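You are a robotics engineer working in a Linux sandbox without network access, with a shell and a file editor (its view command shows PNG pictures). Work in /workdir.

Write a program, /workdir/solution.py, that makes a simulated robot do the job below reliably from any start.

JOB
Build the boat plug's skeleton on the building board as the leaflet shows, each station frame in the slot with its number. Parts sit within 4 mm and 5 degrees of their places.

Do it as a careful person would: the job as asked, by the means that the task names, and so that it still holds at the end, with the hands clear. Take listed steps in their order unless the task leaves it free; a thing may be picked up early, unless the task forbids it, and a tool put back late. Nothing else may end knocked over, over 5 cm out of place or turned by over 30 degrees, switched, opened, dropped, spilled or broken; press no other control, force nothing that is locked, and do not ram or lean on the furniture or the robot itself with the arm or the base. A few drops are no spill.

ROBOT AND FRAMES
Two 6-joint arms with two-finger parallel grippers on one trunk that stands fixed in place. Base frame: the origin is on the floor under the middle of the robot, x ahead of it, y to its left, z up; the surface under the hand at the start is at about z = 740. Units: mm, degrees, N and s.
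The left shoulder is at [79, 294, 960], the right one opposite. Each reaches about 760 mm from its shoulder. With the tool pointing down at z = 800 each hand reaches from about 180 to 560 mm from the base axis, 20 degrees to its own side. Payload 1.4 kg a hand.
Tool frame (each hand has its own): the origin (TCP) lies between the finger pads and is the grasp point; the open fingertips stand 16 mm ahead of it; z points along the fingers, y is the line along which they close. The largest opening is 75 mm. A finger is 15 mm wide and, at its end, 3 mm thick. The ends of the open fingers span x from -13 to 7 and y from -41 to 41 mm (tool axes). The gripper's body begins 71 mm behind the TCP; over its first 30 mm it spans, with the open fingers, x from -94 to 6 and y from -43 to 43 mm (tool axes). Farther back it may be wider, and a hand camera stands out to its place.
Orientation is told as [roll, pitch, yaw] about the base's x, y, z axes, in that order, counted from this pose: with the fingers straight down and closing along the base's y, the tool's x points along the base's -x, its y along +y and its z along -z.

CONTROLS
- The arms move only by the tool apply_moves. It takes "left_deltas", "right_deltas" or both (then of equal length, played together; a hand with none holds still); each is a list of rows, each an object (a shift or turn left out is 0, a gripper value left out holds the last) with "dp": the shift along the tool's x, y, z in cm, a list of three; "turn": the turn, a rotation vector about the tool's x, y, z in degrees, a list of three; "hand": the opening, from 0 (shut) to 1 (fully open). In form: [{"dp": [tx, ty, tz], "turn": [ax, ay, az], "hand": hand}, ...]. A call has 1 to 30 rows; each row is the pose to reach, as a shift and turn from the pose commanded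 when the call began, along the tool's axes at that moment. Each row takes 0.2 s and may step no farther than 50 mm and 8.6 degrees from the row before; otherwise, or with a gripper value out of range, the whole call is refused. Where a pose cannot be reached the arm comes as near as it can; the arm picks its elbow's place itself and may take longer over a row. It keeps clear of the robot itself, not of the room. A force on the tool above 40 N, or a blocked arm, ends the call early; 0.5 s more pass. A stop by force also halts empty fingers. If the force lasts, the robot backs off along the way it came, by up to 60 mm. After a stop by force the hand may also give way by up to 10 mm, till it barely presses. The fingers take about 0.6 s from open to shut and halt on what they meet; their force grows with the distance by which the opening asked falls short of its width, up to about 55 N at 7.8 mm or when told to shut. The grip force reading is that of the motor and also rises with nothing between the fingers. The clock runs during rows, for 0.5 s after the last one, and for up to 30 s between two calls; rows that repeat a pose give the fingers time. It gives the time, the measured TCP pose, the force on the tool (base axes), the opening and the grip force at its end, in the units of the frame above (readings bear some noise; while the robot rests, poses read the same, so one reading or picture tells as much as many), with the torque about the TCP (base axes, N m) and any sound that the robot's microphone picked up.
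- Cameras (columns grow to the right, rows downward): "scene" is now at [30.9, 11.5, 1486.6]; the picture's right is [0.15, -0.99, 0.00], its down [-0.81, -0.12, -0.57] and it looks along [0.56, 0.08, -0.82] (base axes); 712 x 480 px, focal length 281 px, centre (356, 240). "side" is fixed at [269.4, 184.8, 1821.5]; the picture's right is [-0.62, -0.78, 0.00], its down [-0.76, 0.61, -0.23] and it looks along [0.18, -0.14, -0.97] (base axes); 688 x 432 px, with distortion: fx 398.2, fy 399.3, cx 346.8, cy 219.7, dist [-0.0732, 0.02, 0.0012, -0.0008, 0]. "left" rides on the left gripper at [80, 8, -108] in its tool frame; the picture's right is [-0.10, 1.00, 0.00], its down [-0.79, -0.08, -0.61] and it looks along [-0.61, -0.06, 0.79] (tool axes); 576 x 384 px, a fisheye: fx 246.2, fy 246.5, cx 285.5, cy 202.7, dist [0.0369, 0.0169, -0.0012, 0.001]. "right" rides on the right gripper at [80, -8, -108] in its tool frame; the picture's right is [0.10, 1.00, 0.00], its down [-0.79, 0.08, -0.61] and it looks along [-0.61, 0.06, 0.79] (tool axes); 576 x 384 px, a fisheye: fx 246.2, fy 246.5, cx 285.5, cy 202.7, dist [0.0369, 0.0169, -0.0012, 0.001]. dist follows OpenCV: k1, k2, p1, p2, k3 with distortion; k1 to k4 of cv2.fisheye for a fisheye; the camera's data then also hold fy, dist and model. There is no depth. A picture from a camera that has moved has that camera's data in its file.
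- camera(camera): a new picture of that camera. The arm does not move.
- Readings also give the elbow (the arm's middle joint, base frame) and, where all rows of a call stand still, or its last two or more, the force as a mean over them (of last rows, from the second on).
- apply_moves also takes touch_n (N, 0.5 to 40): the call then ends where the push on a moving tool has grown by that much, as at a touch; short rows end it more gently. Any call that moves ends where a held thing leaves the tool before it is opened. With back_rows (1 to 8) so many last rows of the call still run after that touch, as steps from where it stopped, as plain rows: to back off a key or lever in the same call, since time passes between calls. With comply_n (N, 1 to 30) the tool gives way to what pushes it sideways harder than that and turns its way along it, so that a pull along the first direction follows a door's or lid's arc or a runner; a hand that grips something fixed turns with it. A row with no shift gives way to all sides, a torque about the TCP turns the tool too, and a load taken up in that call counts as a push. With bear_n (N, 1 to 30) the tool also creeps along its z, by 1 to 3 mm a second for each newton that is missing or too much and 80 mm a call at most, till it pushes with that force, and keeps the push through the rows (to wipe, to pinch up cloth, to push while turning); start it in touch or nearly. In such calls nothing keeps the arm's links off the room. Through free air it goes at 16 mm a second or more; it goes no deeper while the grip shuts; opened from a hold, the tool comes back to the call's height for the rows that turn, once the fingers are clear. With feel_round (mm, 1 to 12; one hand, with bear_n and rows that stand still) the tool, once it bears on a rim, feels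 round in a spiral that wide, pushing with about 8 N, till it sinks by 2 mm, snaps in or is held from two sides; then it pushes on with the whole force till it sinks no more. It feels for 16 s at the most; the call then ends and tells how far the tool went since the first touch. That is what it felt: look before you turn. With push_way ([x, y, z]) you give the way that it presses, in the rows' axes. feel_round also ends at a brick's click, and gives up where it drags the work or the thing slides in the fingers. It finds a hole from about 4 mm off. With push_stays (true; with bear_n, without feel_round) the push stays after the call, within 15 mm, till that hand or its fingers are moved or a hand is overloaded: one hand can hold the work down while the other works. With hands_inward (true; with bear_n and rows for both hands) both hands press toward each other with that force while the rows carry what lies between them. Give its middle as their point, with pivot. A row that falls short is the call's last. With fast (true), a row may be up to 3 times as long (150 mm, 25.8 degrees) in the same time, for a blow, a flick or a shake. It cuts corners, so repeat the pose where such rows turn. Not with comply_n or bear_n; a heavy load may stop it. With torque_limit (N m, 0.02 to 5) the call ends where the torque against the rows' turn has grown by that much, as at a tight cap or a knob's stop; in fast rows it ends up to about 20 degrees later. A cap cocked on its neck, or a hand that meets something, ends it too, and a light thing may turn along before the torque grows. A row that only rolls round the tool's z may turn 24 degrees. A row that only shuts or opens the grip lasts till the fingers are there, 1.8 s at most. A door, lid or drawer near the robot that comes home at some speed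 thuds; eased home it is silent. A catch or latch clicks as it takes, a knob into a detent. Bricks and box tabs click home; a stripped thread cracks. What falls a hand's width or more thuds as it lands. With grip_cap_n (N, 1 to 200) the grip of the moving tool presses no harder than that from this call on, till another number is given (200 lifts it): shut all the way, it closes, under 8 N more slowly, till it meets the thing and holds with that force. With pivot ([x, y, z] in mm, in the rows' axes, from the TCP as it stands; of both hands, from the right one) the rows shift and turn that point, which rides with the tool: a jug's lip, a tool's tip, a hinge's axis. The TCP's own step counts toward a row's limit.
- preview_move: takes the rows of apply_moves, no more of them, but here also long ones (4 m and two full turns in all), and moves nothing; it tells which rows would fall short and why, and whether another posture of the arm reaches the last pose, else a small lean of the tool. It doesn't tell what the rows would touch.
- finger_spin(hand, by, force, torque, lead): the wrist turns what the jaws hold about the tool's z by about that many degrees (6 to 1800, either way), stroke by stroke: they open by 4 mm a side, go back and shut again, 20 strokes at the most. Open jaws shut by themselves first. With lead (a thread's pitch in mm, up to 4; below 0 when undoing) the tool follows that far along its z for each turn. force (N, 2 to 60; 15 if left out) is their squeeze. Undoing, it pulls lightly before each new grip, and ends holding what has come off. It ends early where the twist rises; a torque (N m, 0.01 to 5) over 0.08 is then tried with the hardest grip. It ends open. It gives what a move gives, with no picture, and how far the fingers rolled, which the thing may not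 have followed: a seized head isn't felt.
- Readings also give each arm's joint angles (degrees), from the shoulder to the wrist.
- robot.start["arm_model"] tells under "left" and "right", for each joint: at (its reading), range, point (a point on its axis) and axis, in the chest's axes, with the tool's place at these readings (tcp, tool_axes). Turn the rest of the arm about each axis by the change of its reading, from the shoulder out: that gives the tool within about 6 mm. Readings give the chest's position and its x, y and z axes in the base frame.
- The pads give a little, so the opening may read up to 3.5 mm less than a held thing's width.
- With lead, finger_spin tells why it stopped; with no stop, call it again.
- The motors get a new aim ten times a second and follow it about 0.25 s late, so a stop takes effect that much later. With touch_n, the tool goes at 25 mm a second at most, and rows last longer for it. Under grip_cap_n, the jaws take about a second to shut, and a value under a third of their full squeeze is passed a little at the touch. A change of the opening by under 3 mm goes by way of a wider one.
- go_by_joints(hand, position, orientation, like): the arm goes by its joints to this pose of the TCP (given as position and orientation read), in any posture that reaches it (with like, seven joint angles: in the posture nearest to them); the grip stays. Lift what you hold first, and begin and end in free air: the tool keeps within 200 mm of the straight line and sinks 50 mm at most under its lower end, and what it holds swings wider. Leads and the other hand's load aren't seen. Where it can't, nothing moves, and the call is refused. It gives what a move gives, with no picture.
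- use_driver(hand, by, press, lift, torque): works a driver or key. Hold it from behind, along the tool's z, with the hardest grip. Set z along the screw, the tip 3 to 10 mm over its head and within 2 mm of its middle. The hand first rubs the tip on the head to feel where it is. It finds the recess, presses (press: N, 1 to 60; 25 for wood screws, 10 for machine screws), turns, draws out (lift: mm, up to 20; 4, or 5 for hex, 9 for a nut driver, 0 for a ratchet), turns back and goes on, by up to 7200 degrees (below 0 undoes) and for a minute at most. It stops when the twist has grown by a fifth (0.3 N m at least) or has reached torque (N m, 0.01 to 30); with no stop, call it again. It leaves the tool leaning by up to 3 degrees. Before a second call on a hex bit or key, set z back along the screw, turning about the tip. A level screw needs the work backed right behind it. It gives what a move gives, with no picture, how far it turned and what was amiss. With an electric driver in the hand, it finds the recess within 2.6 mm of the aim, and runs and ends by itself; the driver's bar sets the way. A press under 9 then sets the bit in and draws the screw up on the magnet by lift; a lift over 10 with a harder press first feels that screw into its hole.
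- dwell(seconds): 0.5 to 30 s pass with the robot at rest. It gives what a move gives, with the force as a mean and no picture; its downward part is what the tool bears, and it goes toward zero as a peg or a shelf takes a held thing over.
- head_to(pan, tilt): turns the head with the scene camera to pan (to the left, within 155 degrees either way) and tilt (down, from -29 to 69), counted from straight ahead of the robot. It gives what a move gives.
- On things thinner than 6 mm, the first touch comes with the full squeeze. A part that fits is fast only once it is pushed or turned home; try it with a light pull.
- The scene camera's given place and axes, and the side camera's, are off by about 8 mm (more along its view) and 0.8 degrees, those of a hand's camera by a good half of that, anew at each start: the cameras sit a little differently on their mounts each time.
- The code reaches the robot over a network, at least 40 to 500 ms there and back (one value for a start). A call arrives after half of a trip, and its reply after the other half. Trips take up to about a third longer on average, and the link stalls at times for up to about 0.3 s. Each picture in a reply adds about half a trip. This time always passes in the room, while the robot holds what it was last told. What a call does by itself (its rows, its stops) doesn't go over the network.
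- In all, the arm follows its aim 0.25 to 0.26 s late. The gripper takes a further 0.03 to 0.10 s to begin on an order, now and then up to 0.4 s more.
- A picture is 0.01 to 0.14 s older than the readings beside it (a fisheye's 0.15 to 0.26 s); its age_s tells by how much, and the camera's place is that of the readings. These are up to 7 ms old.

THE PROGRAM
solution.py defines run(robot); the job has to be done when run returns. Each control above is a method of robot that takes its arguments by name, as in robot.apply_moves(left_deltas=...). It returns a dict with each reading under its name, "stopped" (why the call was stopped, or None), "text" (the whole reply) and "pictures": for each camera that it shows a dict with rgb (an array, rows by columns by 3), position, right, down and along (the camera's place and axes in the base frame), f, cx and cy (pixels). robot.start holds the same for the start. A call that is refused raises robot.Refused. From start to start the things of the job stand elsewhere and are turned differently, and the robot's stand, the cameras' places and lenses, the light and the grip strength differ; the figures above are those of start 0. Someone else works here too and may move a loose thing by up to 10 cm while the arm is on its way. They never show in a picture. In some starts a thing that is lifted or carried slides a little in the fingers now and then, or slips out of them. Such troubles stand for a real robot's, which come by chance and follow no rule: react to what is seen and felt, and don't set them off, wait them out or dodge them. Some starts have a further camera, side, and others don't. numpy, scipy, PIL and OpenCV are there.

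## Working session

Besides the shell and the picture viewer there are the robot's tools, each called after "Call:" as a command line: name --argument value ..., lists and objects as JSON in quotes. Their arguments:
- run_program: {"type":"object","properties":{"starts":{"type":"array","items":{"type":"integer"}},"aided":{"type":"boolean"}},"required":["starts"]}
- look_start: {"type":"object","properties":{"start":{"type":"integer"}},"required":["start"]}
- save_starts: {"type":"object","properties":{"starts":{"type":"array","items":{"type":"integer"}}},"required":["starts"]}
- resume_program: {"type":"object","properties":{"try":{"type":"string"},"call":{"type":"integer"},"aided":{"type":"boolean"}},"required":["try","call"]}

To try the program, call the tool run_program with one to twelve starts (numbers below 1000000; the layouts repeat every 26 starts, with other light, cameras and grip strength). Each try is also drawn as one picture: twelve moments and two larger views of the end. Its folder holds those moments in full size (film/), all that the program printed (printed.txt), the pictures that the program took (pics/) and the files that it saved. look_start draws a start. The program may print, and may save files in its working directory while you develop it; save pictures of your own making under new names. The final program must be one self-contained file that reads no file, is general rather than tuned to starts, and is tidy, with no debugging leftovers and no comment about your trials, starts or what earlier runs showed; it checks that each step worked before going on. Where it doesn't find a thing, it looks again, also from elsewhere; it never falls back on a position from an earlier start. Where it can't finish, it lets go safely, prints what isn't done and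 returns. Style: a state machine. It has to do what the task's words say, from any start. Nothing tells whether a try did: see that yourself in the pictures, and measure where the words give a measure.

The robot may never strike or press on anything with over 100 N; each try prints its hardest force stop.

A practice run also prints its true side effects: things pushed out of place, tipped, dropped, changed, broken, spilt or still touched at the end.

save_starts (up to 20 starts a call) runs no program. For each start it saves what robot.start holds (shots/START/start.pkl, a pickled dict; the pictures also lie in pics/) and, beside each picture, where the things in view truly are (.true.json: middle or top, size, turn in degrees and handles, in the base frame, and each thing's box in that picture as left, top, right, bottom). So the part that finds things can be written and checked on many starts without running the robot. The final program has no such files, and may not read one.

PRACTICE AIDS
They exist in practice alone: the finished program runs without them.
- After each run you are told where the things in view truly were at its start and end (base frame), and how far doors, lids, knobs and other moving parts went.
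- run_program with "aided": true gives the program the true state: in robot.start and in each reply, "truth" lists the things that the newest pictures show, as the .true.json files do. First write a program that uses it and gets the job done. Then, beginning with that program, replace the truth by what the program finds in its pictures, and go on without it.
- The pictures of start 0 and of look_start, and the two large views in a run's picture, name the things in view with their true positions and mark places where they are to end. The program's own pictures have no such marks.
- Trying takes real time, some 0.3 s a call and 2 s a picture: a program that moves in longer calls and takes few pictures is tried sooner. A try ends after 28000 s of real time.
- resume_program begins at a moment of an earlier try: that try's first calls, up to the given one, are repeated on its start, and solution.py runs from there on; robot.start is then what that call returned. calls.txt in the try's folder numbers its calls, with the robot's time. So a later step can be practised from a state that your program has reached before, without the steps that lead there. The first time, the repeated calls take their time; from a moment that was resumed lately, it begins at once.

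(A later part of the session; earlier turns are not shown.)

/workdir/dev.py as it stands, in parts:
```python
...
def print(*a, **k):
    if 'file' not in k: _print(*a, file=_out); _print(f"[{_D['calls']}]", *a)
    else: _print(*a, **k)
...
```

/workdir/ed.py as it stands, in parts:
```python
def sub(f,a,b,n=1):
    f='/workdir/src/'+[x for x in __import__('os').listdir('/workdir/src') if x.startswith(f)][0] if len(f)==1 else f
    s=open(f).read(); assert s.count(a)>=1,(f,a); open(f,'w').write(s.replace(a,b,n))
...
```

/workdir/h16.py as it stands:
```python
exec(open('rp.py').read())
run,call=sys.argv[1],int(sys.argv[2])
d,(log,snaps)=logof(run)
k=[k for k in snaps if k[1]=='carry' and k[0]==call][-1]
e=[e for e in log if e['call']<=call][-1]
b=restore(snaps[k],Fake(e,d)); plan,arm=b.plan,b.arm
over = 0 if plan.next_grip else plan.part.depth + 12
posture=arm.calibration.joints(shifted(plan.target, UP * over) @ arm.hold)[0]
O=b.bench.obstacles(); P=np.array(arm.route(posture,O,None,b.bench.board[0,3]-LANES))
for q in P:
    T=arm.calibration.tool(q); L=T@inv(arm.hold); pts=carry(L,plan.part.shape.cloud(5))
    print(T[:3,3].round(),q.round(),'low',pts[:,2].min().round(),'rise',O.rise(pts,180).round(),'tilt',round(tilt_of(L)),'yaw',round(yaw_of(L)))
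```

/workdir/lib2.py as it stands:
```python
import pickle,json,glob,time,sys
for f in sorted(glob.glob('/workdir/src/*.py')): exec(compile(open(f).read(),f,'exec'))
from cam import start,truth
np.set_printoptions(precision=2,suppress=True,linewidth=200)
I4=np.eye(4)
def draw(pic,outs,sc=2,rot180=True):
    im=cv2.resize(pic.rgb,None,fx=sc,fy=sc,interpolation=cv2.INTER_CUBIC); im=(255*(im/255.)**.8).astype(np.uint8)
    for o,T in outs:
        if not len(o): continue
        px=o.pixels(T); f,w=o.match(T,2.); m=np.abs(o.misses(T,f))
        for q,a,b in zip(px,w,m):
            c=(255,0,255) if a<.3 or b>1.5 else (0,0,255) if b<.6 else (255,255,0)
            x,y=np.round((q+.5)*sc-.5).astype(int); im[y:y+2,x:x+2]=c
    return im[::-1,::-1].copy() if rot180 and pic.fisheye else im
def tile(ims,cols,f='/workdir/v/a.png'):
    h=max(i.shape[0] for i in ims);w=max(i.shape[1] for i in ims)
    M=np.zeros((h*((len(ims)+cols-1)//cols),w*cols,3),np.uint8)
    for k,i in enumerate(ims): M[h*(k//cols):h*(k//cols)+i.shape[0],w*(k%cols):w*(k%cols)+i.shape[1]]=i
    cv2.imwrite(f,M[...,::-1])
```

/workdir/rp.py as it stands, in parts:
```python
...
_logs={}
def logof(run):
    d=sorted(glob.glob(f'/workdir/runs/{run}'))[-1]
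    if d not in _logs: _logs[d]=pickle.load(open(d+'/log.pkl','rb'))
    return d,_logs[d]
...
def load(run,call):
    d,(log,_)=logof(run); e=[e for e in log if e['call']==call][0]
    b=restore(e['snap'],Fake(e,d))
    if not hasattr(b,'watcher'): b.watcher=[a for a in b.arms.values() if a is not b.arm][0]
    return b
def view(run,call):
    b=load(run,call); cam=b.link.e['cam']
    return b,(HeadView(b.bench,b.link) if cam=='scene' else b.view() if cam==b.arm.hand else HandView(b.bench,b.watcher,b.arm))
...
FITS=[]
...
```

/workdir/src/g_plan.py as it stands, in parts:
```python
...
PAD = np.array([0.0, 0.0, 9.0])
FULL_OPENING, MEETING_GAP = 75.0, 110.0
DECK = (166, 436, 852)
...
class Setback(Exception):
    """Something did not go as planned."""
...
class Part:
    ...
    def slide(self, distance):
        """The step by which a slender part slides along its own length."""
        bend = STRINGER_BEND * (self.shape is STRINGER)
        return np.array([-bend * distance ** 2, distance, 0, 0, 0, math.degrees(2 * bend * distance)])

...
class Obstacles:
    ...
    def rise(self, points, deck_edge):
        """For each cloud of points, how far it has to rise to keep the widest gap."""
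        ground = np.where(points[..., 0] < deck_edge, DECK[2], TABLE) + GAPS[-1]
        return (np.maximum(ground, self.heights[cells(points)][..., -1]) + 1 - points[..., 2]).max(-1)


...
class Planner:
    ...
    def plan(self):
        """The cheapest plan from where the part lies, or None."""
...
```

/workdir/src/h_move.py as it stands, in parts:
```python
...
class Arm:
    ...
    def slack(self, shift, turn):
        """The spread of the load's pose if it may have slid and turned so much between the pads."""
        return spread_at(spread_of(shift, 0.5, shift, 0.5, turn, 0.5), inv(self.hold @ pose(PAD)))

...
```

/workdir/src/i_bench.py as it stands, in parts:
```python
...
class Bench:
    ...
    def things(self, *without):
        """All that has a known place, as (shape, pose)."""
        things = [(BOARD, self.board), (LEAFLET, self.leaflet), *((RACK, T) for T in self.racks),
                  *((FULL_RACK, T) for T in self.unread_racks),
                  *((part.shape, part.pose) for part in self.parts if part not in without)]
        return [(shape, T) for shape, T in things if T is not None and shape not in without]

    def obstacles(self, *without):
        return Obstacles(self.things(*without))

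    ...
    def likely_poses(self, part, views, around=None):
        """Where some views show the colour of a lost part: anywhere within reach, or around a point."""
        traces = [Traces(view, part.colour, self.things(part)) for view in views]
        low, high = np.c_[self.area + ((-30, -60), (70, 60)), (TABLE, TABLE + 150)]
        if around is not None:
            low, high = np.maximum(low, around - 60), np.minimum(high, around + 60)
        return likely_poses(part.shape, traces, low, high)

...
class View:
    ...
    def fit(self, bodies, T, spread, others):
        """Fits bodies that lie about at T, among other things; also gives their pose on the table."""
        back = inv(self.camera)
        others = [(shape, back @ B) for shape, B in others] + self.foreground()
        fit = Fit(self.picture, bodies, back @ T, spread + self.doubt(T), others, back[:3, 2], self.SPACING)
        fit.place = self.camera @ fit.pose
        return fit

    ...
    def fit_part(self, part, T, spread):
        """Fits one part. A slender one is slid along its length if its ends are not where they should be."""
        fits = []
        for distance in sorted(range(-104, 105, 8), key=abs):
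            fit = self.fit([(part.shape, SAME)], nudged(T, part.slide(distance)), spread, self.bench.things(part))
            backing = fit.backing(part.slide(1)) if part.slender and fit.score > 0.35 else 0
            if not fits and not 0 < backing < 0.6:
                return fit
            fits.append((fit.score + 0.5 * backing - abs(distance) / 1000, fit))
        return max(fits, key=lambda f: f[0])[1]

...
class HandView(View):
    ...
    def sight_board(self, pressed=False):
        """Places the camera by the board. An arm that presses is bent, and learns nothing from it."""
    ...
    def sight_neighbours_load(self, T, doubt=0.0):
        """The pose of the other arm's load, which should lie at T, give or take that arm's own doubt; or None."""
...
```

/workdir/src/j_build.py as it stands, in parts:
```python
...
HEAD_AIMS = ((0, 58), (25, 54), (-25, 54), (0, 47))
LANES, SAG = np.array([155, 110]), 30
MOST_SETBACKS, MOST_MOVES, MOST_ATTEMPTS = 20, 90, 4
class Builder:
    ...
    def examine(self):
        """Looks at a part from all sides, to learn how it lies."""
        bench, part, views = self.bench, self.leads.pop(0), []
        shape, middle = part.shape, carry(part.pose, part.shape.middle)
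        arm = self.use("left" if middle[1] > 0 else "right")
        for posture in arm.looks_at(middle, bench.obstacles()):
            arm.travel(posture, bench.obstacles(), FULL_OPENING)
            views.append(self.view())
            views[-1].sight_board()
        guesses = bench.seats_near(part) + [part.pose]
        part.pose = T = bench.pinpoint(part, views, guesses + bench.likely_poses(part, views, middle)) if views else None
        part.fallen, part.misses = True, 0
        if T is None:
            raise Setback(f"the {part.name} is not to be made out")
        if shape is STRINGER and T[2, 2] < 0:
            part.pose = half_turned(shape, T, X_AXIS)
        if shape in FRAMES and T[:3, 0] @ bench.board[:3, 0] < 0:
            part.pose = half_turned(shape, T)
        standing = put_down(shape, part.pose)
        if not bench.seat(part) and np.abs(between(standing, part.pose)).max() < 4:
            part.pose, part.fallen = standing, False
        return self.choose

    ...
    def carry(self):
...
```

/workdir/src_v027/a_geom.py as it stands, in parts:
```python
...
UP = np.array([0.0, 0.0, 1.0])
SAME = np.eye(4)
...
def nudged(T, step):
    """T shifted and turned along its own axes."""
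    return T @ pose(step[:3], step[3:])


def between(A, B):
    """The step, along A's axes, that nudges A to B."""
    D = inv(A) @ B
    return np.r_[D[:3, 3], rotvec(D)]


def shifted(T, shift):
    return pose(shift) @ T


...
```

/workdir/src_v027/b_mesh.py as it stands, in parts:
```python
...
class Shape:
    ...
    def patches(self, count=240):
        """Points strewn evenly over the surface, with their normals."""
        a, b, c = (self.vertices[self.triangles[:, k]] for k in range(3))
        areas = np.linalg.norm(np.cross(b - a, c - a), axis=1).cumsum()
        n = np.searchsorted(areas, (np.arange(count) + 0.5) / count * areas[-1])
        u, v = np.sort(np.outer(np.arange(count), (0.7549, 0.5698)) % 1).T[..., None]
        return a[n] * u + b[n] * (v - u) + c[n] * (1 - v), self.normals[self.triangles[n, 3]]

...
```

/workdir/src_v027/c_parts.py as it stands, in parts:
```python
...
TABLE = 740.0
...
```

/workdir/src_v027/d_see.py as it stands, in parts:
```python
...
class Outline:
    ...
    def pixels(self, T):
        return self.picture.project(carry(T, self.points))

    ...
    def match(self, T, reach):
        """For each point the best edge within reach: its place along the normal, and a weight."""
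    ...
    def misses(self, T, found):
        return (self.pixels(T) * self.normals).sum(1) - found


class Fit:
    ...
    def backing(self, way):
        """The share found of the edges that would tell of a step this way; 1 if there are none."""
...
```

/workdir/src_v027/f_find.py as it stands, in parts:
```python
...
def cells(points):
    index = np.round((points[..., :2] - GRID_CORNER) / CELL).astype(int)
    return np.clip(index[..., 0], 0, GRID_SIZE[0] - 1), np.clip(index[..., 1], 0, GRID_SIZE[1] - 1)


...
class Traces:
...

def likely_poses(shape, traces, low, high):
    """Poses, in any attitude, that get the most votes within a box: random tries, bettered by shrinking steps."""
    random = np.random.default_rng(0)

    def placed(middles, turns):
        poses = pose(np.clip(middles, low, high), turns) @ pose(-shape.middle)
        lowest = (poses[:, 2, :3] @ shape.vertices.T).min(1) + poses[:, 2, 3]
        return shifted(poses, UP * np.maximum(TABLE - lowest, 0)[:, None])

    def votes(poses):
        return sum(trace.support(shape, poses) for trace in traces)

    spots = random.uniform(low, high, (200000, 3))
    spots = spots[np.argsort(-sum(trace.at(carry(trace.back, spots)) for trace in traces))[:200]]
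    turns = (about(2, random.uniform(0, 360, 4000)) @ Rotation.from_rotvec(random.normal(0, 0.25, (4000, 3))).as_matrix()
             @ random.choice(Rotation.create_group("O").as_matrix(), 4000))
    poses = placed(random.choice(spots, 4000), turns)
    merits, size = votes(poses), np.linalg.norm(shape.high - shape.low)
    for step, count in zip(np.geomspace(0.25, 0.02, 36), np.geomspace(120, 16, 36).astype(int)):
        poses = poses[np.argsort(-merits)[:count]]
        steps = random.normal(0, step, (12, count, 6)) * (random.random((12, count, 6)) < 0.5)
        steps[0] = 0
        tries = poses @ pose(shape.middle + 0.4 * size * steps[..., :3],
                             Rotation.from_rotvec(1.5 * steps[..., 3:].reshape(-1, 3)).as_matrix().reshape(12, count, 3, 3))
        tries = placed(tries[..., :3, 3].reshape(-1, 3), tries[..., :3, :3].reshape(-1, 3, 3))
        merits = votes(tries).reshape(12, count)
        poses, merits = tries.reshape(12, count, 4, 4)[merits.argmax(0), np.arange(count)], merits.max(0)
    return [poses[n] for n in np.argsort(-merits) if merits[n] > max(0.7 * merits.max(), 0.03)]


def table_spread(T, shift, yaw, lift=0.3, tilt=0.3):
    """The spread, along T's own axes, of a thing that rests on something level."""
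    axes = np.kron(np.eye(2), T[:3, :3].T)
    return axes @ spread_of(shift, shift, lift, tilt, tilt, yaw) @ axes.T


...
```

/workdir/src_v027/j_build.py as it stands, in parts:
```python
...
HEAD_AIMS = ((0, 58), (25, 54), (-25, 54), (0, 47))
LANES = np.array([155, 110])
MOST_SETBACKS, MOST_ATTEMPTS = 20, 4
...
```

```bash
cd /workdir; cat src/d_see.py
```

```text
# ---------------------------------------------------------------------------
# Pictures, and the fitting of shapes to their edges
# ---------------------------------------------------------------------------

TONES = np.array([[1, 1, 1], [1.5, 0, -1.5], [-1, 2, -1]]).T / [3, 2, 2]


class Picture:
    """A picture with its lens; `tones` holds log brightness and two log colour ratios."""

    def __init__(self, data):
        self.rgb = np.asarray(data["rgb"])
        self.focal = np.array([data["f"], data.get("fy", data["f"])])
        self.centre = np.array([data["cx"], data["cy"]]) - 0.5
        self.fisheye = data.get("model") == "fisheye"
        self.dist = np.array(data.get("dist", np.zeros(5)), float)
        u, _, v = np.linalg.svd(np.array([data["right"], data["down"], data["along"]]).T)
        self.told = pose(data["position"], u @ v)
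        self.tones = (np.log(self.rgb + 12.0) @ TONES).astype(np.float32)
        self.soft = cv2.GaussianBlur(self.rgb.astype(np.float32), (0, 0), 0.6)
        self.slopes = {}

    def project(self, points):
        x, y, z = np.moveaxis(points, -1, 0)
        k = self.dist
        if self.fisheye:
            r = np.hypot(x, y) + 1e-9
            angle = np.arctan2(r, z)
            a = np.minimum(angle ** 2, 2.5)
            gain = angle * (1 + a * (k[0] + a * (k[1] + a * (k[2] + a * k[3])))) / r
            u, v = x * gain, y * gain
        else:
            u, v = x / np.maximum(z, 1e-3), y / np.maximum(z, 1e-3)
            a = np.minimum(u * u + v * v, 2.5)
            gain = 1 + a * (k[0] + a * (k[1] + a * k[4]))
            u, v = (u * gain + 2 * k[2] * u * v + k[3] * (a + 2 * u * u),
                    v * gain + k[2] * (a + 2 * v * v) + 2 * k[3] * u * v)
        return np.stack([u, v], -1) * self.focal + self.centre

    def rays(self, pixels):
        flat = (np.asarray(pixels, float) - self.centre) / self.focal
        aim = flat.copy()
        for _ in range(8):
            if self.fisheye:
                angle = np.linalg.norm(aim, axis=-1, keepdims=True) + 1e-9
                rays = np.concatenate([aim * np.sin(angle) / angle, np.cos(angle)], -1)
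            else:
                rays = unit(np.concatenate([aim, np.ones_like(aim[..., :1])], -1))
            aim += flat - (self.project(rays) - self.centre) / self.focal
        return rays

    def shows(self, points, margin=6):
        pixels = self.project(points)
        inside = ((pixels > margin) & (pixels < np.array(self.rgb.shape[1::-1]) - margin)).all(-1)
        return inside & (unit(points)[..., 2] > (0.46 if self.fisheye else 0.3))

    def slope(self, pixels, normals, blur):
        """The change of the tones along the normals, at pixels of shape (points, places, 2)."""
        if blur not in self.slopes:
            soft = cv2.GaussianBlur(self.tones, (0, 0), blur)
            gain = 2.5 * math.hypot(blur, 0.9) / 8
            self.slopes[blur] = [cv2.Sobel(soft, -1, i, 1 - i, scale=gain) for i in (1, 0)]
        grid = pixels.astype(np.float32)
        gx, gy = (cv2.remap(g, grid, None, cv2.INTER_LINEAR) for g in self.slopes[blur])
        return gx * normals[:, None, :1] + gy * normals[:, None, 1:]

    def edge_offset(self, pixels, normals):
        """How far along the normals the colour changes fastest, for edges within a pixel or so."""
        offsets = np.arange(-2.0, 2.1, 0.5)
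        grid = (pixels[:, None] + offsets[:, None] * normals[:, None]).astype(np.float32)
        values = cv2.remap(self.soft, grid, None, cv2.INTER_CUBIC)
        change = values[:, 2:] - values[:, :-2]
        change = (change * change[:, 3:4]).sum(-1)
        best = change[:, 1:-1].argmax(1) + 1
        before, here, after = (change[np.arange(len(best)), best + k] for k in (-1, 0, 1))
        fine = 0.25 * (after - before) / np.maximum(2 * here - before - after, 1e-6)
        return offsets[best + 1] + np.clip(fine, -0.25, 0.25)


def cast(rays, scene, up):
    """Depth and expected tones along rays; the scene lists (shape, pose in the camera)."""
    depth = np.full(len(rays), 1e6)
    tones = np.tile(np.log(COLOURS["table"]) @ TONES, (len(rays), 1))
    for shape, T in scene:
        V = carry(T, shape.vertices)
        centre = carry(T, shape.middle)
        radius, distance = np.linalg.norm(shape.high - shape.middle), np.linalg.norm(centre)
        spread = math.sqrt(1 - (radius / distance) ** 2) if distance > radius else -1
        near = np.flatnonzero(rays @ centre / distance >= spread)
        a, b, c = (V[shape.triangles[:, k]] for k in range(3))
        normal = np.cross(b - a, c - a)
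        height = (normal * a).sum(1)
        front = np.flatnonzero(height < -1e-6)
        if not len(near) or not len(front):
            continue
        hit = np.ones((len(near), len(front)), bool)
        for u, v in ((a, b), (b, c), (c, a)):
            hit &= rays[near].astype(np.float32) @ np.cross(u[front], v[front]).T.astype(np.float32) <= 0
        ray, triangle = np.nonzero(hit)
        ray, triangle = near[ray], front[triangle]
        far = height[triangle] / np.minimum((rays[ray] * normal[triangle]).sum(1), -1e-9)
        np.minimum.at(depth, ray, far)
        first = far <= depth[ray]
        face = shape.triangles[triangle[first], 3]
        light = 0.55 + 0.45 * np.clip(shape.normals[face] @ (up @ T[:3, :3]), -0.3, 1)
        tones[ray[first]] = (shape.colours[face] + np.log(light)[:, None]) @ TONES
    return depth, tones


class Outline:
    """Points on the edges of some bodies that a picture should show, with the step in tone there.

    `bodies` lists (shape, pose) in the frame whose pose in the camera is T; `others` lists
    (shape, pose in the camera) of what else may stand before or behind them.
    """

    def __init__(self, picture, bodies, T, others, up, spacing=3.0):
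        points, tangents, self.source = [], [], []
        for n, (shape, B) in enumerate(bodies):
            M = T @ B
            facing = ((shape.anchors - inv(M)[:3, 3]) * shape.normals).sum(1) < 0
            one, two = facing[shape.edges[:, 2]], facing[shape.edges[:, 3]]
            ends = shape.edges[(one != two) | (shape.sharp & one), :2]
            a, b = (carry(M, shape.vertices[ends[:, k]]) for k in (0, 1))
            length = np.linalg.norm(unit(a) - unit(b), axis=1) * picture.focal[0]
            count = np.diff(np.round(np.r_[0, np.cumsum(length / spacing)])).astype(int)
            edge = np.repeat(np.arange(len(ends)), count)
            share = (np.arange(len(edge)) - (np.cumsum(count) - count)[edge] + 0.5) / count[edge]
            points.append(a[edge] + (b - a)[edge] * share[:, None])
            tangents.append(unit(b - a)[edge])
            self.source.append(np.c_[np.full(len(edge), n), ends[edge], share])
        P, tangent, source = map(np.concatenate, (points, tangents, self.source))
        keep = picture.shows(P)
        P, tangent, source = P[keep], tangent[keep], source[keep]
        ray = unit(P)
        side = unit(np.cross(tangent, ray))
        offsets = np.array([-1.7, -0.08, 0.08, 1.7])[:, None, None] / picture.focal[0]
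        scene = [(shape, T @ B) for shape, B in bodies] + list(others)
        depth, tones = cast(unit(ray + offsets * side).reshape(-1, 3), scene, up)
        depth, tones = depth.reshape(4, -1), tones.reshape(4, -1, 3)
        step = tones[2] - tones[1]
        size = np.linalg.norm(step, axis=1)
        blend = np.maximum(np.linalg.norm(tones[0] - tones[1], axis=1),
                           np.linalg.norm(tones[3] - tones[2], axis=1))
        keep = (depth[1:3].min(0) > np.linalg.norm(P, axis=1) - 1.2) & (size > 0.16) & (blend < 0.4 * size)
        P, tangent, side = P[keep], tangent[keep], side[keep]
        pixels = picture.project(P)
        along = unit(picture.project(P + 0.1 * tangent) - pixels)
        across = picture.project(P + 0.1 * side) - pixels
        self.normals = unit(across - along * (across * along).sum(1, keepdims=True))
        self.points, self.step, self.source = carry(inv(T), P), step[keep], source[keep]
        self.picture = picture

    def __len__(self):
        return len(self.points)

    def thinned(self, count):
        few, stride = copy.copy(self), 1 + len(self) // count
        few.points, few.normals, few.step = self.points[::stride], self.normals[::stride], self.step[::stride]
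        return few

    def pixels(self, T):
        return self.picture.project(carry(T, self.points))

    def response(self, pixels, blur):
        """How well the picture at these pixels looks like each point's edge, from 0 to 1."""
        slope = self.picture.slope(pixels, self.normals, blur)
        tint = np.linalg.norm(self.step[:, 1:], axis=1)[:, None]
        colour = (slope[..., 1:] * unit(self.step[:, None, 1:])).sum(-1)
        bright = slope[..., 0] * np.sign(self.step[:, None, 0])
        tinted = np.maximum(colour, 0)
        tinted = tinted + np.minimum(np.abs(bright), 2 * tinted)
        strength = np.where(tint > 0.15, tinted / (0.2 + tint), np.maximum(bright, -0.5 * bright) / 0.3)
        return strength / (strength + 0.5)

    def match(self, T, reach):
        """For each point the best edge within reach: its place along the normal, and a weight."""
        pixels = self.pixels(T)
        offsets = np.arange(-reach - 1, reach + 1.01, 0.5)
        seen = self.response(pixels[:, None] + offsets[:, None] * self.normals[:, None], 0.6)
        before, here, after = seen[:, :-2], seen[:, 1:-1], seen[:, 2:]
        peaks = np.where((here >= before) & (here > after), here, 0)
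        best = (peaks * np.exp(-0.5 * (offsets[1:-1] / reach) ** 2)).argmax(1)
        weight = np.clip((peaks[np.arange(len(best)), best] - 0.2) / 0.3, 0, 1)
        coarse = pixels + offsets[1:-1][best, None] * self.normals
        return (coarse * self.normals).sum(1) + self.picture.edge_offset(coarse, self.normals), weight

    def misses(self, T, found):
        return (self.pixels(T) * self.normals).sum(1) - found


class Fit:
    """The pose in the camera that best lays some bodies' edges on a picture.

    The search starts from `guess`, whose uncertainty along its own axes is `spread` (6 x 6).
    It leaves `pose`, `step` (from the guess), `cov`, `count` (edge points in view) and `score`
    (the share of them that lie on a fitting edge).
    """

    def __init__(self, picture, bodies, guess, spread, others, up, spacing=3.0):
        self.guess, self.stiffness = guess, np.linalg.inv(spread)
        self.pose, self.step, self.cov, self.score = guess, np.zeros(6), spread, 0.0
        outline = Outline(picture, bodies, guess, others, up, spacing)
        self.outline, self.count = outline, len(outline)
        if self.count < 8:
            return
        motion = self.motion(outline, self.step)
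        wander = math.sqrt(np.einsum("nai,ij,naj->", motion, spread, motion) / (2 * self.count))
        starts = [self.step] + (self.search(outline, motion, spread, wander) if wander > 1.2 else [])
        results = []
        for step in starts:
            for reach in (6, 4, 3) if wander > 3 else (3,):
                step = self.improve(outline, step, reach)[0]
            if any(np.abs(motion @ (step - r[1])).mean() < 0.4 for r in results):
                continue
            fresh = Outline(picture, bodies, nudged(guess, step), others, up, spacing)
            if len(fresh) < 8:
                continue
            for reach in (2.5, 2, 1.5):
                step, cov, score = self.improve(fresh, step, reach)
            results.append((score - 0.004 * step @ self.stiffness @ step, step, cov, score, fresh))
        if results:
            _, self.step, self.cov, self.score, self.outline = max(results, key=lambda r: r[0])
            self.pose, self.count = nudged(guess, self.step), len(self.outline)

    def motion(self, outline, step):
        """How each point's pixel moves with each of the step's six parts."""
        here = outline.pixels(nudged(self.guess, step))
        return np.stack([outline.pixels(nudged(self.guess, step + 0.01 * e)) - here
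                         for e in np.eye(6)], -1) / 0.01

    def search(self, outline, motion, spread, wander):
        """Steps to start from: the best shifts across the picture of some likely poses."""
        mean = motion.mean(0)
        gain = spread @ mean.T @ np.linalg.inv(mean @ spread @ mean.T + 0.01 * np.eye(2))
        rest = spread - gain @ mean @ spread
        values, vectors = np.linalg.eigh(rest)
        root = vectors * np.sqrt(np.maximum(values, 0))
        _, sizes, ways = np.linalg.svd((motion @ root).reshape(-1, 6), full_matrices=False)
        sizes /= math.sqrt(len(motion))
        levels = [np.linspace(-2, 2, 2 * min(int(s / 1.2), n) + 1) * (s >= 1.2)
                  for s, n in zip(sizes, (3, 2, 1))]
        radius = min(3 * wander, 60)
        line = np.linspace(-radius, radius, 2 * int(radius / (3.0 if wander > 5 else 1.5)) + 1)
        shifts = np.stack(np.meshgrid(line, line), -1).reshape(-1, 2)
        few = outline.thinned(150)
        tried = []
        for level in itertools.product(*levels):
            step = root @ ways[:3].T @ level
            pixels = few.pixels(nudged(self.guess, step))
            seen = few.response(pixels[:, None] + shifts, 1.8 if wander > 5 else 1.0).mean(0)
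            seen -= 0.004 * ((shifts ** 2).sum(1) / wander ** 2 + np.dot(level, level))
            tried.append((seen.max(), step, pixels + shifts[seen.argmax()]))
        starts = []
        for _, step, target in sorted(tried, key=lambda t: -t[0])[:3]:
            for _ in range(2):
                J = self.motion(few, step).reshape(-1, 6)
                miss = (few.pixels(nudged(self.guess, step)) - target).ravel()
                step = step - np.linalg.solve(J.T @ J / 25 + self.stiffness,
                                              J.T @ miss / 25 + self.stiffness @ step)
            starts.append(step)
        return starts

    def improve(self, outline, step, reach):
        found, weight = outline.match(nudged(self.guess, step), reach)
        J = (self.motion(outline, step) * outline.normals[..., None]).sum(1)
        noise = 0.25 * max(1.0, len(outline) / 70)
        for _ in range(3):
            miss = outline.misses(nudged(self.guess, step), found)
            trust = weight / (1 + (miss / (0.45 * reach)) ** 2) ** 2 / noise
            H = J.T @ (J * trust[:, None]) + self.stiffness
            step = step - np.linalg.solve(H, J.T @ (trust * miss) + self.stiffness @ step)
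        return step, np.linalg.inv(H), float(np.mean(weight * np.exp(-0.5 * (miss / 0.8) ** 2)))

    def backing(self, way):
        """The share found of the edges that would tell of a step this way; 1 if there are none."""
        here = self.outline.pixels(self.pose)
        found, weight = self.outline.match(self.pose, 1.5)
        agreed = weight * np.exp(-0.5 * self.outline.misses(self.pose, found) ** 2)
        telling = ((self.outline.pixels(nudged(self.pose, way)) - here) * self.outline.normals).sum(1) ** 2
        return (telling @ agreed + 0.03) / (telling.sum() + 0.03)


def spread_of(*deviations):
    return np.diag(np.square(deviations, dtype=float))
```

```bash
cd /workdir; cat > h25.py <<'E'
exec(open('rp.py').read())
ims=[]
for run,call in (('030_start34',367),('030_start42',367)):
    b,v=view(run,call); v.sight_board()
    T=b.arm.load_pose; part=b.arm.load
    FITS.clear()
    P=v.sight_neighbours_load(T)
    print(run,between(T,P))
    for f in FITS[:14]: print('  %.2f %d back %.2f'%(f.score,f.count,f.backing(part.slide(1))), between(T,f.place).round(1))
    ims.append(draw(v.picture,[(FITS[0].outline,FITS[0].pose)],2,False)[::-1,::-1])
cv2.imwrite('v/a.png',np.vstack(ims)[...,::1])
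E
python3 h25.py
```

```text
030_start34 [-0.22 -0.62  1.03  0.02  0.27 -0.  ]
  0.74 335 back 0.28 [-0.2 -0.6  1.   0.   0.3 -0. ]
  0.72 327 back 0.02 [-0.1 -7.9  1.  -0.   0.2 -0.9]
  0.72 334 back 0.28 [-0.4  3.8  1.1  0.1  0.2  0.6]
  0.72 321 back 0.02 [ -0.3 -15.9   1.   -0.    0.2  -1.7]
  0.70 342 back 0.15 [-0.3 15.2  1.   0.   0.2  1.7]
  0.71 314 back 0.03 [ -0.6 -23.6   1.   -0.    0.1  -2.6]
  0.68 348 back 0.34 [-0.6 21.5  1.   0.1  0.2  2.5]
  0.69 310 back 0.06 [ -1.2 -32.8   1.   -0.    0.1  -3.5]
  0.67 348 back 0.18 [-1.  30.   1.   0.1  0.2  3.4]
  0.67 308 back 0.00 [ -1.5 -40.    1.   -0.1   0.   -4.4]
  0.67 354 back 0.07 [-1.4 36.9  1.   0.1  0.2  4.1]
  0.67 303 back 0.01 [ -2.4 -48.2   1.1  -0.1   0.   -5.2]
  0.65 364 back 0.31 [-2.2 48.3  1.   0.1  0.1  5.3]
  0.66 303 back 0.02 [ -3.3 -56.3   1.1  -0.1   0.   -6. ]
030_start42 [ 0.23 -0.6   0.66  0.01  0.33 -0.16]
  0.73 352 back 0.52 [ 0.2 -0.6  0.7  0.   0.3 -0.2]
  0.71 343 back 0.01 [ 0.1 -7.8  0.7  0.   0.3 -0.9]
  0.71 356 back 0.24 [0.1 8.3 0.7 0.  0.3 0.8]
  0.72 339 back 0.02 [ -0.  -15.6   0.7  -0.    0.3  -1.8]
  0.70 360 back 0.30 [-0.1 13.8  0.7  0.1  0.3  1.5]
  0.70 338 back 0.03 [ -0.3 -23.5   0.7  -0.    0.2  -2.7]
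  0.68 363 back 0.62 [-0.4 21.7  0.7  0.1  0.3  2.4]
  0.70 329 back 0.03 [ -0.7 -31.6   0.7  -0.1   0.2  -3.6]
  0.66 367 back 0.28 [-0.8 32.5  0.7  0.1  0.2  3.5]
  0.68 328 back 0.02 [ -1.2 -39.2   0.7  -0.1   0.1  -4.4]
  0.65 373 back 0.20 [-1.1 38.1  0.7  0.1  0.2  4.1]
  0.68 318 back 0.01 [ -1.9 -47.7   0.7  -0.1   0.1  -5.3]
  0.62 379 back 0.00 [-2.  48.3  0.8  0.1  0.2  5.2]
  0.66 320 back 0.01 [ -2.9 -56.    0.8  -0.1   0.1  -6.2]
```

View /workdir/v/a.png

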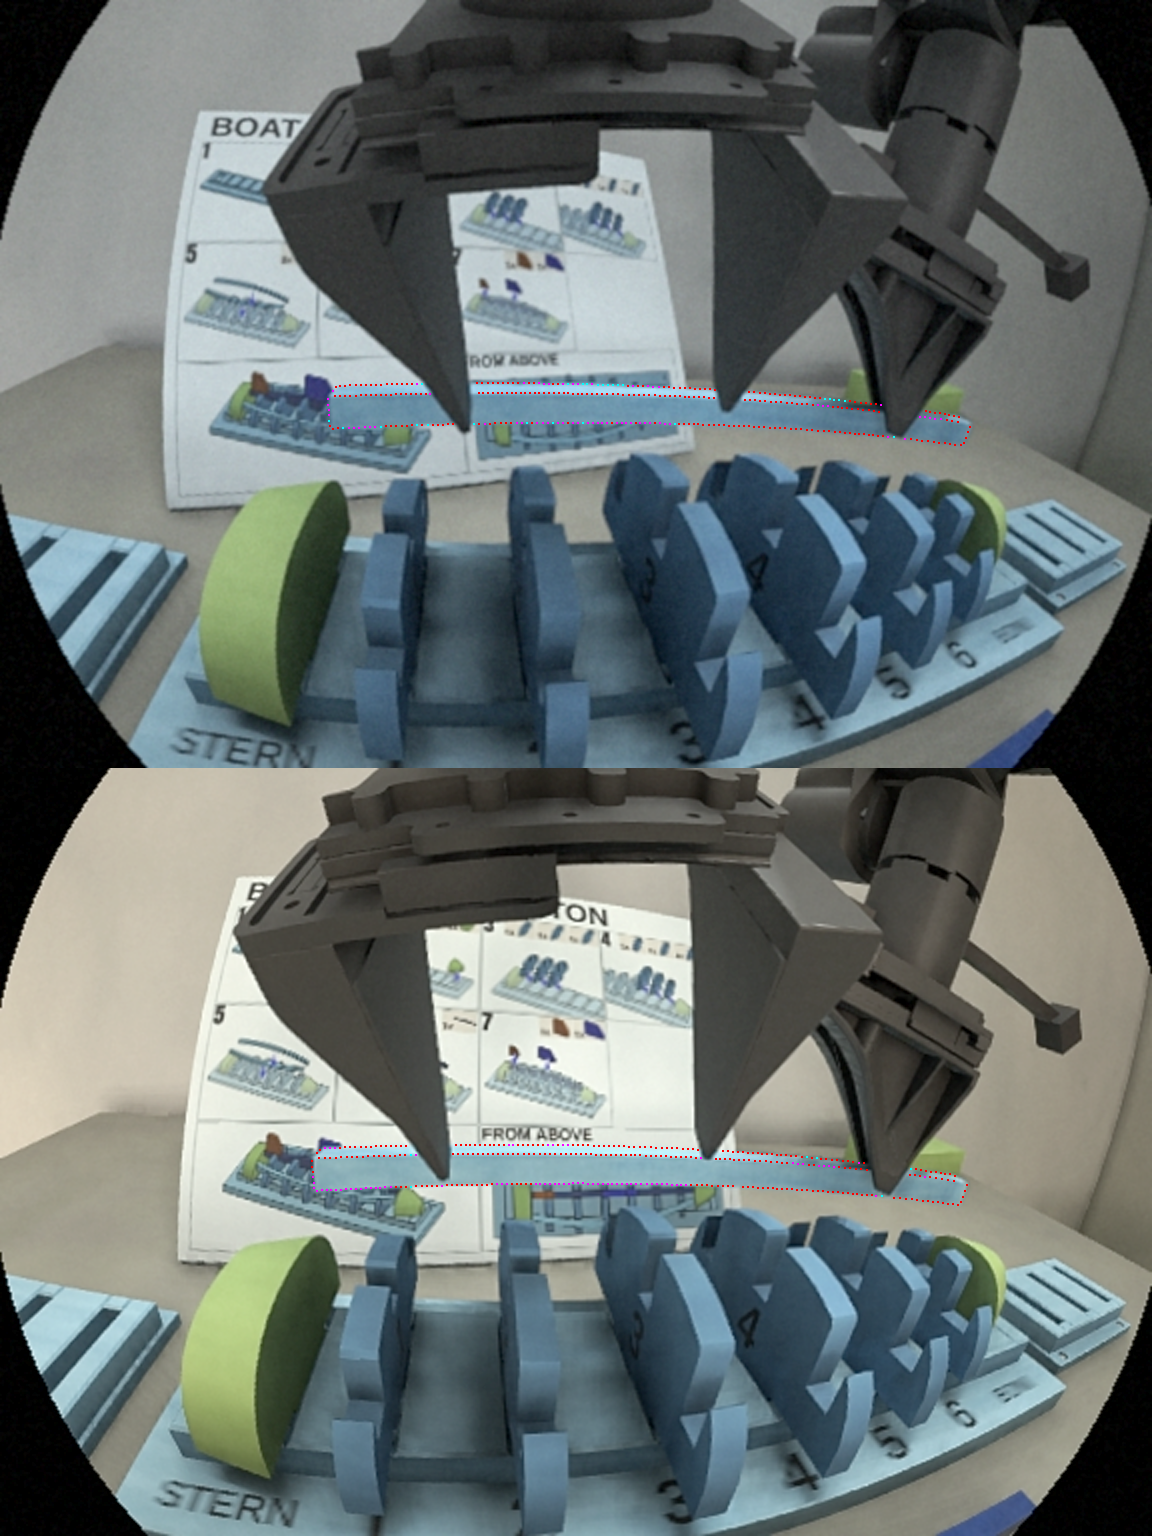

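```bash
cd /workdir; cat > h26.py <<'E'
exec(open('rp.py').read())
import re,os
def backing2(self, way):
    here = self.outline.pixels(self.pose)
    found, weight = self.outline.match(self.pose, 1.5)
    agreed = weight * np.exp(-0.5 * self.outline.misses(self.pose, found) ** 2)
    telling = ((self.outline.pixels(nudged(self.pose, way)) - here) * self.outline.normals).sum(1) ** 2
    far=np.linalg.norm(carry(self.pose,self.outline.points),axis=1)
    telling*=(far/far.mean())**3
    return (telling @ agreed + 0.03) / (telling.sum() + 0.03)
R=[]
half=int(sys.argv[1])
for d in sorted(glob.glob('runs/030*')+glob.glob('runs/026*'))[half::2]:
    run=d[5:]; name=''
    L=open(d+'/dev.txt').read().split('\n'); cs=[]
    for l in L:
        m=re.match(r'\[\d+\] t=\d+ (\w+) (\w+)',l)
        if m: st,name=m.groups()
        m=re.match(r'\s+p(\d+) (side|confirm)',l)
        if m and name in('stringer','keel') and st in('align','approach'): cs.append((int(m[1]),m[2]))
    for call,kind in cs:
        b,v=view(run,call); v.sight_board()
        if kind=='side':
            part=b.arm.load; T=b.arm.load_pose; sp=b.arm.slack(3,2.5)
        else:
            part=b.plan.part; T=part.pose; sp=table_spread(T,3,1.5)
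            if part.fallen: continue
        rows=[]
        for dist in sorted(range(-56,57,8),key=abs):
            f=v.fit([(part.shape,SAME)],nudged(T,part.slide(dist)),sp,b.bench.things(part))
            ok=f.score>0.35
            rows.append((dist,between(T,f.place)[1],f.score,f.backing(part.slide(1)) if ok else 0,backing2(f,part.slide(1)) if ok else 0))
        R.append((run,call,kind,part.name,np.array(rows)))
    _logs.clear()
pickle.dump(R,open(f'v/slide{half}.pkl','wb'))
E
(python3 h26.py 0 & python3 h26.py 1; wait) 2>&1 | tail -5
cat > h27.py <<'E'
import pickle,numpy as np
R=sum((pickle.load(open(f'v/slide{k}.pkl','rb')) for k in (0,1)),[])
print(len(R))
for col in (3,4):
  for flat in (0,0.05,0.1,0.15):
    fa=miss=n=0; bad=[]
    for run,call,kind,name,A in R:
        for k,row in enumerate(A):
            if abs(row[0])>32: continue
            b0=row[col]
            if not 0<b0<0.6: ch=k
            else: ch=np.argmax(A[:,2]+0.5*A[:,col]-np.abs(A[:,0]-row[0])/1000-flat*(A[:,0]!=row[0]))
            wrong=abs(A[ch,1]-A[0,1])>3
            if k==0:
                fa+=wrong
                if wrong: bad.append((run[4:],call,kind))
            else: miss+=wrong; n+=1
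    print(col,flat,'false',fa,'missed',miss,n,bad)
for col in (3,4): print(np.percentile([A[0,col] for *_,A in R],[1,5,10,25,50]).round(2), np.percentile([A[3:,col].max() for *_,A in R],[50,75,90,95,99]).round(2))
E
python3 h27.py
```

```text
80
3 0 false 2 missed 47 640 [('start42', 387, 'confirm'), ('start45', 391, 'side')]
3 0.05 false 2 missed 49 640 [('start42', 387, 'confirm'), ('start45', 391, 'side')]
3 0.1 false 2 missed 51 640 [('start42', 387, 'confirm'), ('start45', 391, 'side')]
3 0.15 false 2 missed 59 640 [('start42', 387, 'confirm'), ('start45', 391, 'side')]
4 0 false 2 missed 38 640 [('start42', 387, 'confirm'), ('start45', 391, 'side')]
4 0.05 false 2 missed 38 640 [('start42', 387, 'confirm'), ('start45', 391, 'side')]
4 0.1 false 1 missed 38 640 [('start42', 387, 'confirm')]
4 0.15 false 1 missed 43 640 [('start42', 387, 'confirm')]
[0.   0.27 0.5  0.77 0.91] [0.37 0.73 0.95 0.98 0.98]
[0.   0.47 0.6  0.77 0.9 ] [0.34 0.75 0.93 0.98 0.99]
```

```bash
cd /workdir; cp -r src src_v030; cat ed.py; cat > e36.py <<'E'
exec(open('ed.py').read())
sub('d','''* self.outline.normals).sum(1) ** 2
        return (telling''','''* self.outline.normals).sum(1) ** 2
        distance = np.linalg.norm(carry(self.pose, self.outline.points), axis=1)
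        telling *= (distance / distance.mean()) ** 3
        return (telling''')
sub('d','"""The share found of the edges that would tell of a step this way; 1 if there are none."""','"""The share found of the edges, near and far alike, that would tell of a step this way; 1 if there are none."""')
sub('i','fit.score + 0.5 * backing - abs(distance) / 1000, fit','fit.score + 0.5 * backing - 0.1 * bool(distance) - abs(distance) / 1000, fit')
sub('f','''def likely_poses(shape, traces, low, high):
    """Poses, in any attitude, that get the most votes within a box: random tries, bettered by shrinking steps."""
    random = np.random.default_rng(0)
''','''def likely_poses(shape, traces, low, high, ground):
    """Poses within a box, in any attitude and no higher than the map `ground` bears them, that get the most votes.

    They are random tries, bettered by shrinking steps.
    """
    random = np.random.default_rng(0)
''')
sub('f','''        return shifted(poses, UP * np.maximum(TABLE - lowest, 0)[:, None])
''','''        points = carry(poses, shape.patches()[0][::4])
        afloat = np.maximum((points[..., 2] - ground[cells(points)]).min(1), 0)
        return shifted(poses, UP * np.maximum(TABLE - lowest, -afloat)[:, None])
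''')
sub('i','''        return likely_poses(part.shape, traces, low, high)''','''        return likely_poses(part.shape, traces, low, high, np.maximum(self.obstacles(part).heights[..., 2], TABLE + 8))''')
sub('j','''        if T is None:
            raise Setback(f"the {part.name} is not to be made out")
''','''        if T is None:
            return self.choose
''')
sub('g','''        """For each cloud of points, how far it has to rise to keep the widest gap."""''','''        """For each cloud of points, how far it has to rise to keep the widest gap; over things, even if it sags."""''')
sub('g','''self.heights[cells(points)][..., -1]) + 1 - points''','''self.heights[cells(points)][..., -1] + SAG) + 1 - points''')
sub('g','''FULL_OPENING, MEETING_GAP = 75.0, 110.0''','''FULL_OPENING, MEETING_GAP, SAG = 75.0, 110.0, 22.0''')
sub('j','''LANES, SAG = np.array([155, 110]), 30''','''LANES = np.array([155, 110])''')
E
python3 e36.py; grep -n "def patches" -A12 src/b_mesh.py; cat lib2.py | head -20; python3 h16.py 030_start40 236 | cut -c1-160
```

```text
def sub(f,a,b,n=1):
    f='/workdir/src/'+[x for x in __import__('os').listdir('/workdir/src') if x.startswith(f)][0] if len(f)==1 else f
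    s=open(f).read(); assert s.count(a)>=1,(f,a); open(f,'w').write(s.replace(a,b,n))
def span(f,a,b,new):
    f='/workdir/src/'+[x for x in __import__('os').listdir('/workdir/src') if x.startswith(f)][0] if len(f)==1 else f
    s=open(f).read(); i=s.index(a); j=s.index(b,i) if b else len(s); open(f,'w').write(s[:i]+new+s[j:])
75:    def patches(self, count=240):
76-        """Points strewn evenly over the surface, with their normals."""
77-        a, b, c = (self.vertices[self.triangles[:, k]] for k in range(3))
78-        areas = np.linalg.norm(np.cross(b - a, c - a), axis=1).cumsum()
79-        n = np.searchsorted(areas, (np.arange(count) + 0.5) / count * areas[-1])
80-        u, v = np.sort(np.outer(np.arange(count), (0.7549, 0.5698)) % 1).T[..., None]
81-        return a[n] * u + b[n] * (v - u) + c[n] * (1 - v), self.normals[self.triangles[n, 3]]
82-
83-    @functools.lru_cache(None)
84-    def cloud(self, spacing):
85-        """Points on the surface, about so far apart."""
86-        points = [self.vertices]
87-        for a, b, c in self.vertices[self.triangles[:, :3]]:
import pickle,json,glob,time,sys
for f in sorted(glob.glob('/workdir/src/*.py')): exec(compile(open(f).read(),f,'exec'))
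from cam import start,truth
np.set_printoptions(precision=2,suppress=True,linewidth=200)
I4=np.eye(4)
def draw(pic,outs,sc=2,rot180=True):
    im=cv2.resize(pic.rgb,None,fx=sc,fy=sc,interpolation=cv2.INTER_CUBIC); im=(255*(im/255.)**.8).astype(np.uint8)
    for o,T in outs:
        if not len(o): continue
        px=o.pixels(T); f,w=o.match(T,2.); m=np.abs(o.misses(T,f))
        for q,a,b in zip(px,w,m):
            c=(255,0,255) if a<.3 or b>1.5 else (0,0,255) if b<.6 else (255,255,0)
            x,y=np.round((q+.5)*sc-.5).astype(int); im[y:y+2,x:x+2]=c
    return im[::-1,::-1].copy() if rot180 and pic.fisheye else im
def tile(ims,cols,f='/workdir/v/a.png'):
    h=max(i.shape[0] for i in ims);w=max(i.shape[1] for i in ims)
    M=np.zeros((h*((len(ims)+cols-1)//cols),w*cols,3),np.uint8)
    for k,i in enumerate(ims): M[h*(k//cols):h*(k//cols)+i.shape[0],w*(k%cols):w*(k%cols)+i.shape[1]]=i
    cv2.imwrite(f,M[...,::-1])
[ 389. -448.  812.] [-25.  29. 107.  43.  70. -85.] low 772.0 rise -7.0 tilt 0 yaw 60
[ 383. -448.  818.] [-26.  27. 108.  43.  70. -86.] low 777.0 rise -12.0 tilt 0 yaw 60
[ 380. -434.  836.] [-23.  24. 109.  45.  71. -81.] low 794.0 rise -29.0 tilt 1 yaw 58
[ 380. -417.  854.] [-20.  21. 108.  48.  72. -75.] low 812.0 rise -47.0 tilt 3 yaw 55
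[ 380. -400.  872.] [-17.  19. 107.  50.  74. -69.] low 829.0 rise -15.0 tilt 4 yaw 53
[ 380. -380.  884.] [-13.  17. 107.  51.  75. -62.] low 841.0 rise 1.0 tilt 5 yaw 50
[ 379. -355.  886.] [ -9.  15. 108.  50.  77. -53.] low 842.0 rise 0.0 tilt 6 yaw 46
[ 379. -331.  886.] [ -4.  15. 109.  49.  80. -45.] low 842.0 rise 0.0 tilt 7 yaw 42
[ 379. -306.  884.] [  1.  15. 110.  47.  82. -36.] low 840.0 rise 0.0 tilt 8 yaw 38
[ 379. -282.  880.] [  5.  15. 110.  45.  84. -28.] low 835.0 rise -0.0 tilt 9 yaw 34
[ 379. -262.  866.] [  9.  16. 112.  41.  86. -21.] low 821.0 rise -18.0 tilt 9 yaw 30
[ 379. -244.  850.] [ 12.  18. 114.  37.  87. -15.] low 805.0 rise -0.0 tilt 9 yaw 27
[ 379. -220.  853.] [ 16.  19. 112.  37.  90.  -7.] low 808.0 rise -0.0 tilt 8 yaw 23
[ 379. -195.  855.] [ 20.  19. 111.  37.  92.   1.] low 811.0 rise 0.0 tilt 7 yaw 19
[ 379. -170.  858.] [ 24.  20. 109.  37.  94.   8.] low 814.0 rise -0.0 tilt 6 yaw 15
[ 379. -146.  858.] [ 27.  21. 108.  37.  96.  16.] low 815.0 rise 0.0 tilt 5 yaw 10
[ 379. -125.  869.] [ 30.  21. 105.  39.  98.  22.] low 827.0 rise 0.0 tilt 4 yaw 7
[ 379. -101.  868.] [ 34.  22. 103.  38. 100.  29.] low 827.0 rise 0.0 tilt 2 yaw 3
[383. -82. 867.] [ 36.  24. 101.  38. 101.  34.] low 827.0 rise 0.0 tilt 0 yaw 0
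[408. -82. 867.] [ 34.  28.  95.  40. 101.  32.] low 827.0 rise 0.0 tilt 0 yaw 0
[432. -82. 867.] [ 32.  33.  88.  42. 100.  31.] low 827.0 rise 0.0 tilt 0 yaw 0
[457. -82. 867.] [ 30.  37.  81.  44. 100.  29.] low 827.0 rise 0.0 tilt 0 yaw 0
[482. -82. 867.] [29. 42. 72. 47. 99. 28.] low 827.0 rise 0.0 tilt 0 yaw 0
[505. -82. 862.] [27. 48. 64. 50. 99. 26.] low 821.0 rise 0.0 tilt 0 yaw 0
[530. -82. 862.] [26. 55. 51. 55. 98. 25.] low 821.0 rise 0.0 tilt 0 yaw 0
[534. -82. 841.] [26. 57. 53. 52. 98. 25.] low 800.0 rise 21.0 tilt 0 yaw 0
[534. -82. 832.] [26. 57. 54. 50. 98. 25.] low 792.0 rise 30.0 tilt 0 yaw 0
[534. -82. 827.] [26. 57. 55. 49. 98. 25.] low 787.0 rise 35.0 tilt 0 yaw 0
```

```bash
cd /workdir; cat > h28.py <<'E'
exec(open('rp.py').read())
import re
def test(run,name,call):
    d,(log,snaps)=logof(run)
    cs=[e['call'] for e in log if e['call']<=call]
    k0=max(k[0] for k in snaps if k[1]=='search' and k[0]<call)
    vs=[]
    for c in cs:
        if c>k0:
            b,v=view(run,c)
            if isinstance(v,HandView): v.sight_board()
            vs.append(v)
    part=[p for p in b.bench.parts if p.name==name and p.pose is None][0]
    t=time.time(); P=b.bench.likely_poses(part,vs)
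    tr=[(t['centre']) for e in log if k0<e['call']<=call for t in e['truth'] if t['name'][:4]=={'stringer':'curv','keel batten':'keel','fin':'keel','rudder':'rudd'}.get(name,'')][-2:]
    print(run,name,len(P),[carry(T,part.shape.middle).round() for T in P[:1]],tr,round(time.time()-t,1))
test('030_start43','stringer',457)
for d in sorted(glob.glob('runs/030*'))[:12]:
    L=open(d+'/dev.txt').read().split('\n'); st=None
    for l in L:
        m=re.match(r'\[(\d+)\] t=\d+ (\w+)',l)
        if m: st=m[2]
        m=re.match(r'\s+p(\d+)',l)
        if m: c=int(m[1])
        m=re.match(r'\s+likely ([a-z 0-9]+?) (\d+) \[(.*)',l)
        if m and st=='search' and '43' not in d:
            print('  was',m[3][8:36],end=' '); 
            try: test(d[5:],m[1],c)
            except Exception as e: print('err',e)
    _logs.clear()
E
timeout 550 python3 h28.py 2>&1 | cut -c1-170
```

```text
(no output)
```

```bash
cd /workdir; timeout 500 python3 -u h28.py 2>&1 | cut -c1-170
```

```text
030_start43 stringer 16 [array([387., 555., 885.])] [[319.0, 0.0, 747.0], [320.0, -2.0, 761.0]] 6.8
  was  330.15, -129.01,  761.95]), 030_start28 frame 3 16 [array([ 329., -130.,  764.])] [] 6.9
  was 398.62, 147.  , 761.82]), ar 030_start28 rudder 16 [array([399., 146., 762.])] [[408.0, 144.0, 761.0], [408.0, 144.0, 761.0]] 7.4
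  was 501.48, 398.98, 780.64]), ar 030_start32 frame 6 16 [array([502., 399., 781.])] [] 7.4
  was 262.33, 102.99, 750.15]), ar 030_start32 stringer 6 [array([262.,  97., 752.])] [[319.0, 50.0, 747.0], [256.0, 97.0, 747.0]] 7.5
  was 486.45, 338.21, 780.42]), ar 030_start34 frame 6 16 [array([488., 338., 783.])] [] 6.6
  was 261.25,  -1.54, 760.56]), ar 030_start34 stringer 16 [array([262.,   6., 755.])] [[319.0, 0.0, 747.0], [264.0, 11.0, 747.0]] 7.0
  was  502.62, -402.44,  779.77]), 030_start37 frame 1 16 [array([ 501., -402.,  783.])] [] 6.6
  was  343.46, -281.27,  779.75]), 030_start37 frame 5 16 [array([ 344., -280.,  779.])] [] 6.6
  was 354.86, 183.02, 749.2 ]), ar 030_start37 rudder 16 [array([355., 183., 749.])] [[348.0, 190.0, 746.0], [348.0, 190.0, 746.0]] 6.7
  was  300.69, -383.1 ,  765.12]), 030_start38 bow block 16 [array([ 301., -385.,  764.])] [] 6.6
  was  308.49, -238.8 ,  774.49]), 030_start39 frame 1 16 [array([ 309., -240.,  774.])] [] 6.9
  was  497.68, -393.89,  789.29]), 030_start39 frame 3 16 [array([ 498., -394.,  789.])] [] 7.2
  was  488.19, -294.43,  796.22]), 030_start39 frame 5 16 [array([ 488., -295.,  796.])] [] 7.1
  was  377.05, -159.41,  759.78]), 030_start40 frame 1 16 [array([ 377., -159.,  761.])] [] 7.3
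  was 436.68, -80.41, 751.35]), ar 030_start40 keel batten 16 [array([439., -86., 748.])] [[329.0, -333.0, 746.0], [442.0, -73.0, 746.0]] 7.5
  was 390.96, 234.52, 748.4 ]), ar 030_start40 rudder 16 [array([390., 231., 751.])] [[394.0, 242.0, 746.0], [394.0, 242.0, 746.0]] 7.2
  was  358.54, -297.33,  766.99]), 030_start41 bow block 16 [array([ 359., -297.,  767.])] [] 6.6
  was 493.8 , 294.03, 781.67]), ar 030_start42 frame 2 16 [array([493., 294., 782.])] [] 6.9
  was 372.32, -16.94, 749.22]), ar 030_start42 keel batten 16 [array([371., -17., 758.])] [[348.0, -388.0, 767.0], [372.0, -12.0, 746.0]] 6.7
  was  536.72, -357.83,  780.94]), 030_start44 frame 1 16 [array([ 534., -357.,  781.])] [] 6.6
  was  373.66, -262.75,  774.01]), 030_start44 frame 1 16 [array([ 373., -263.,  774.])] [] 6.7
  was 327.08, -35.14, 755.7 ]), ar 030_start44 frame 6 16 [array([329., -36., 756.])] [] 6.6
  was 363.79, 222.05, 763.22]), ar 030_start44 rudder 16 [array([364., 223., 763.])] [[361.0, 230.0, 759.0], [361.0, 230.0, 759.0]] 6.6
  was 364.23, 188.93, 757.02]), ar 
```

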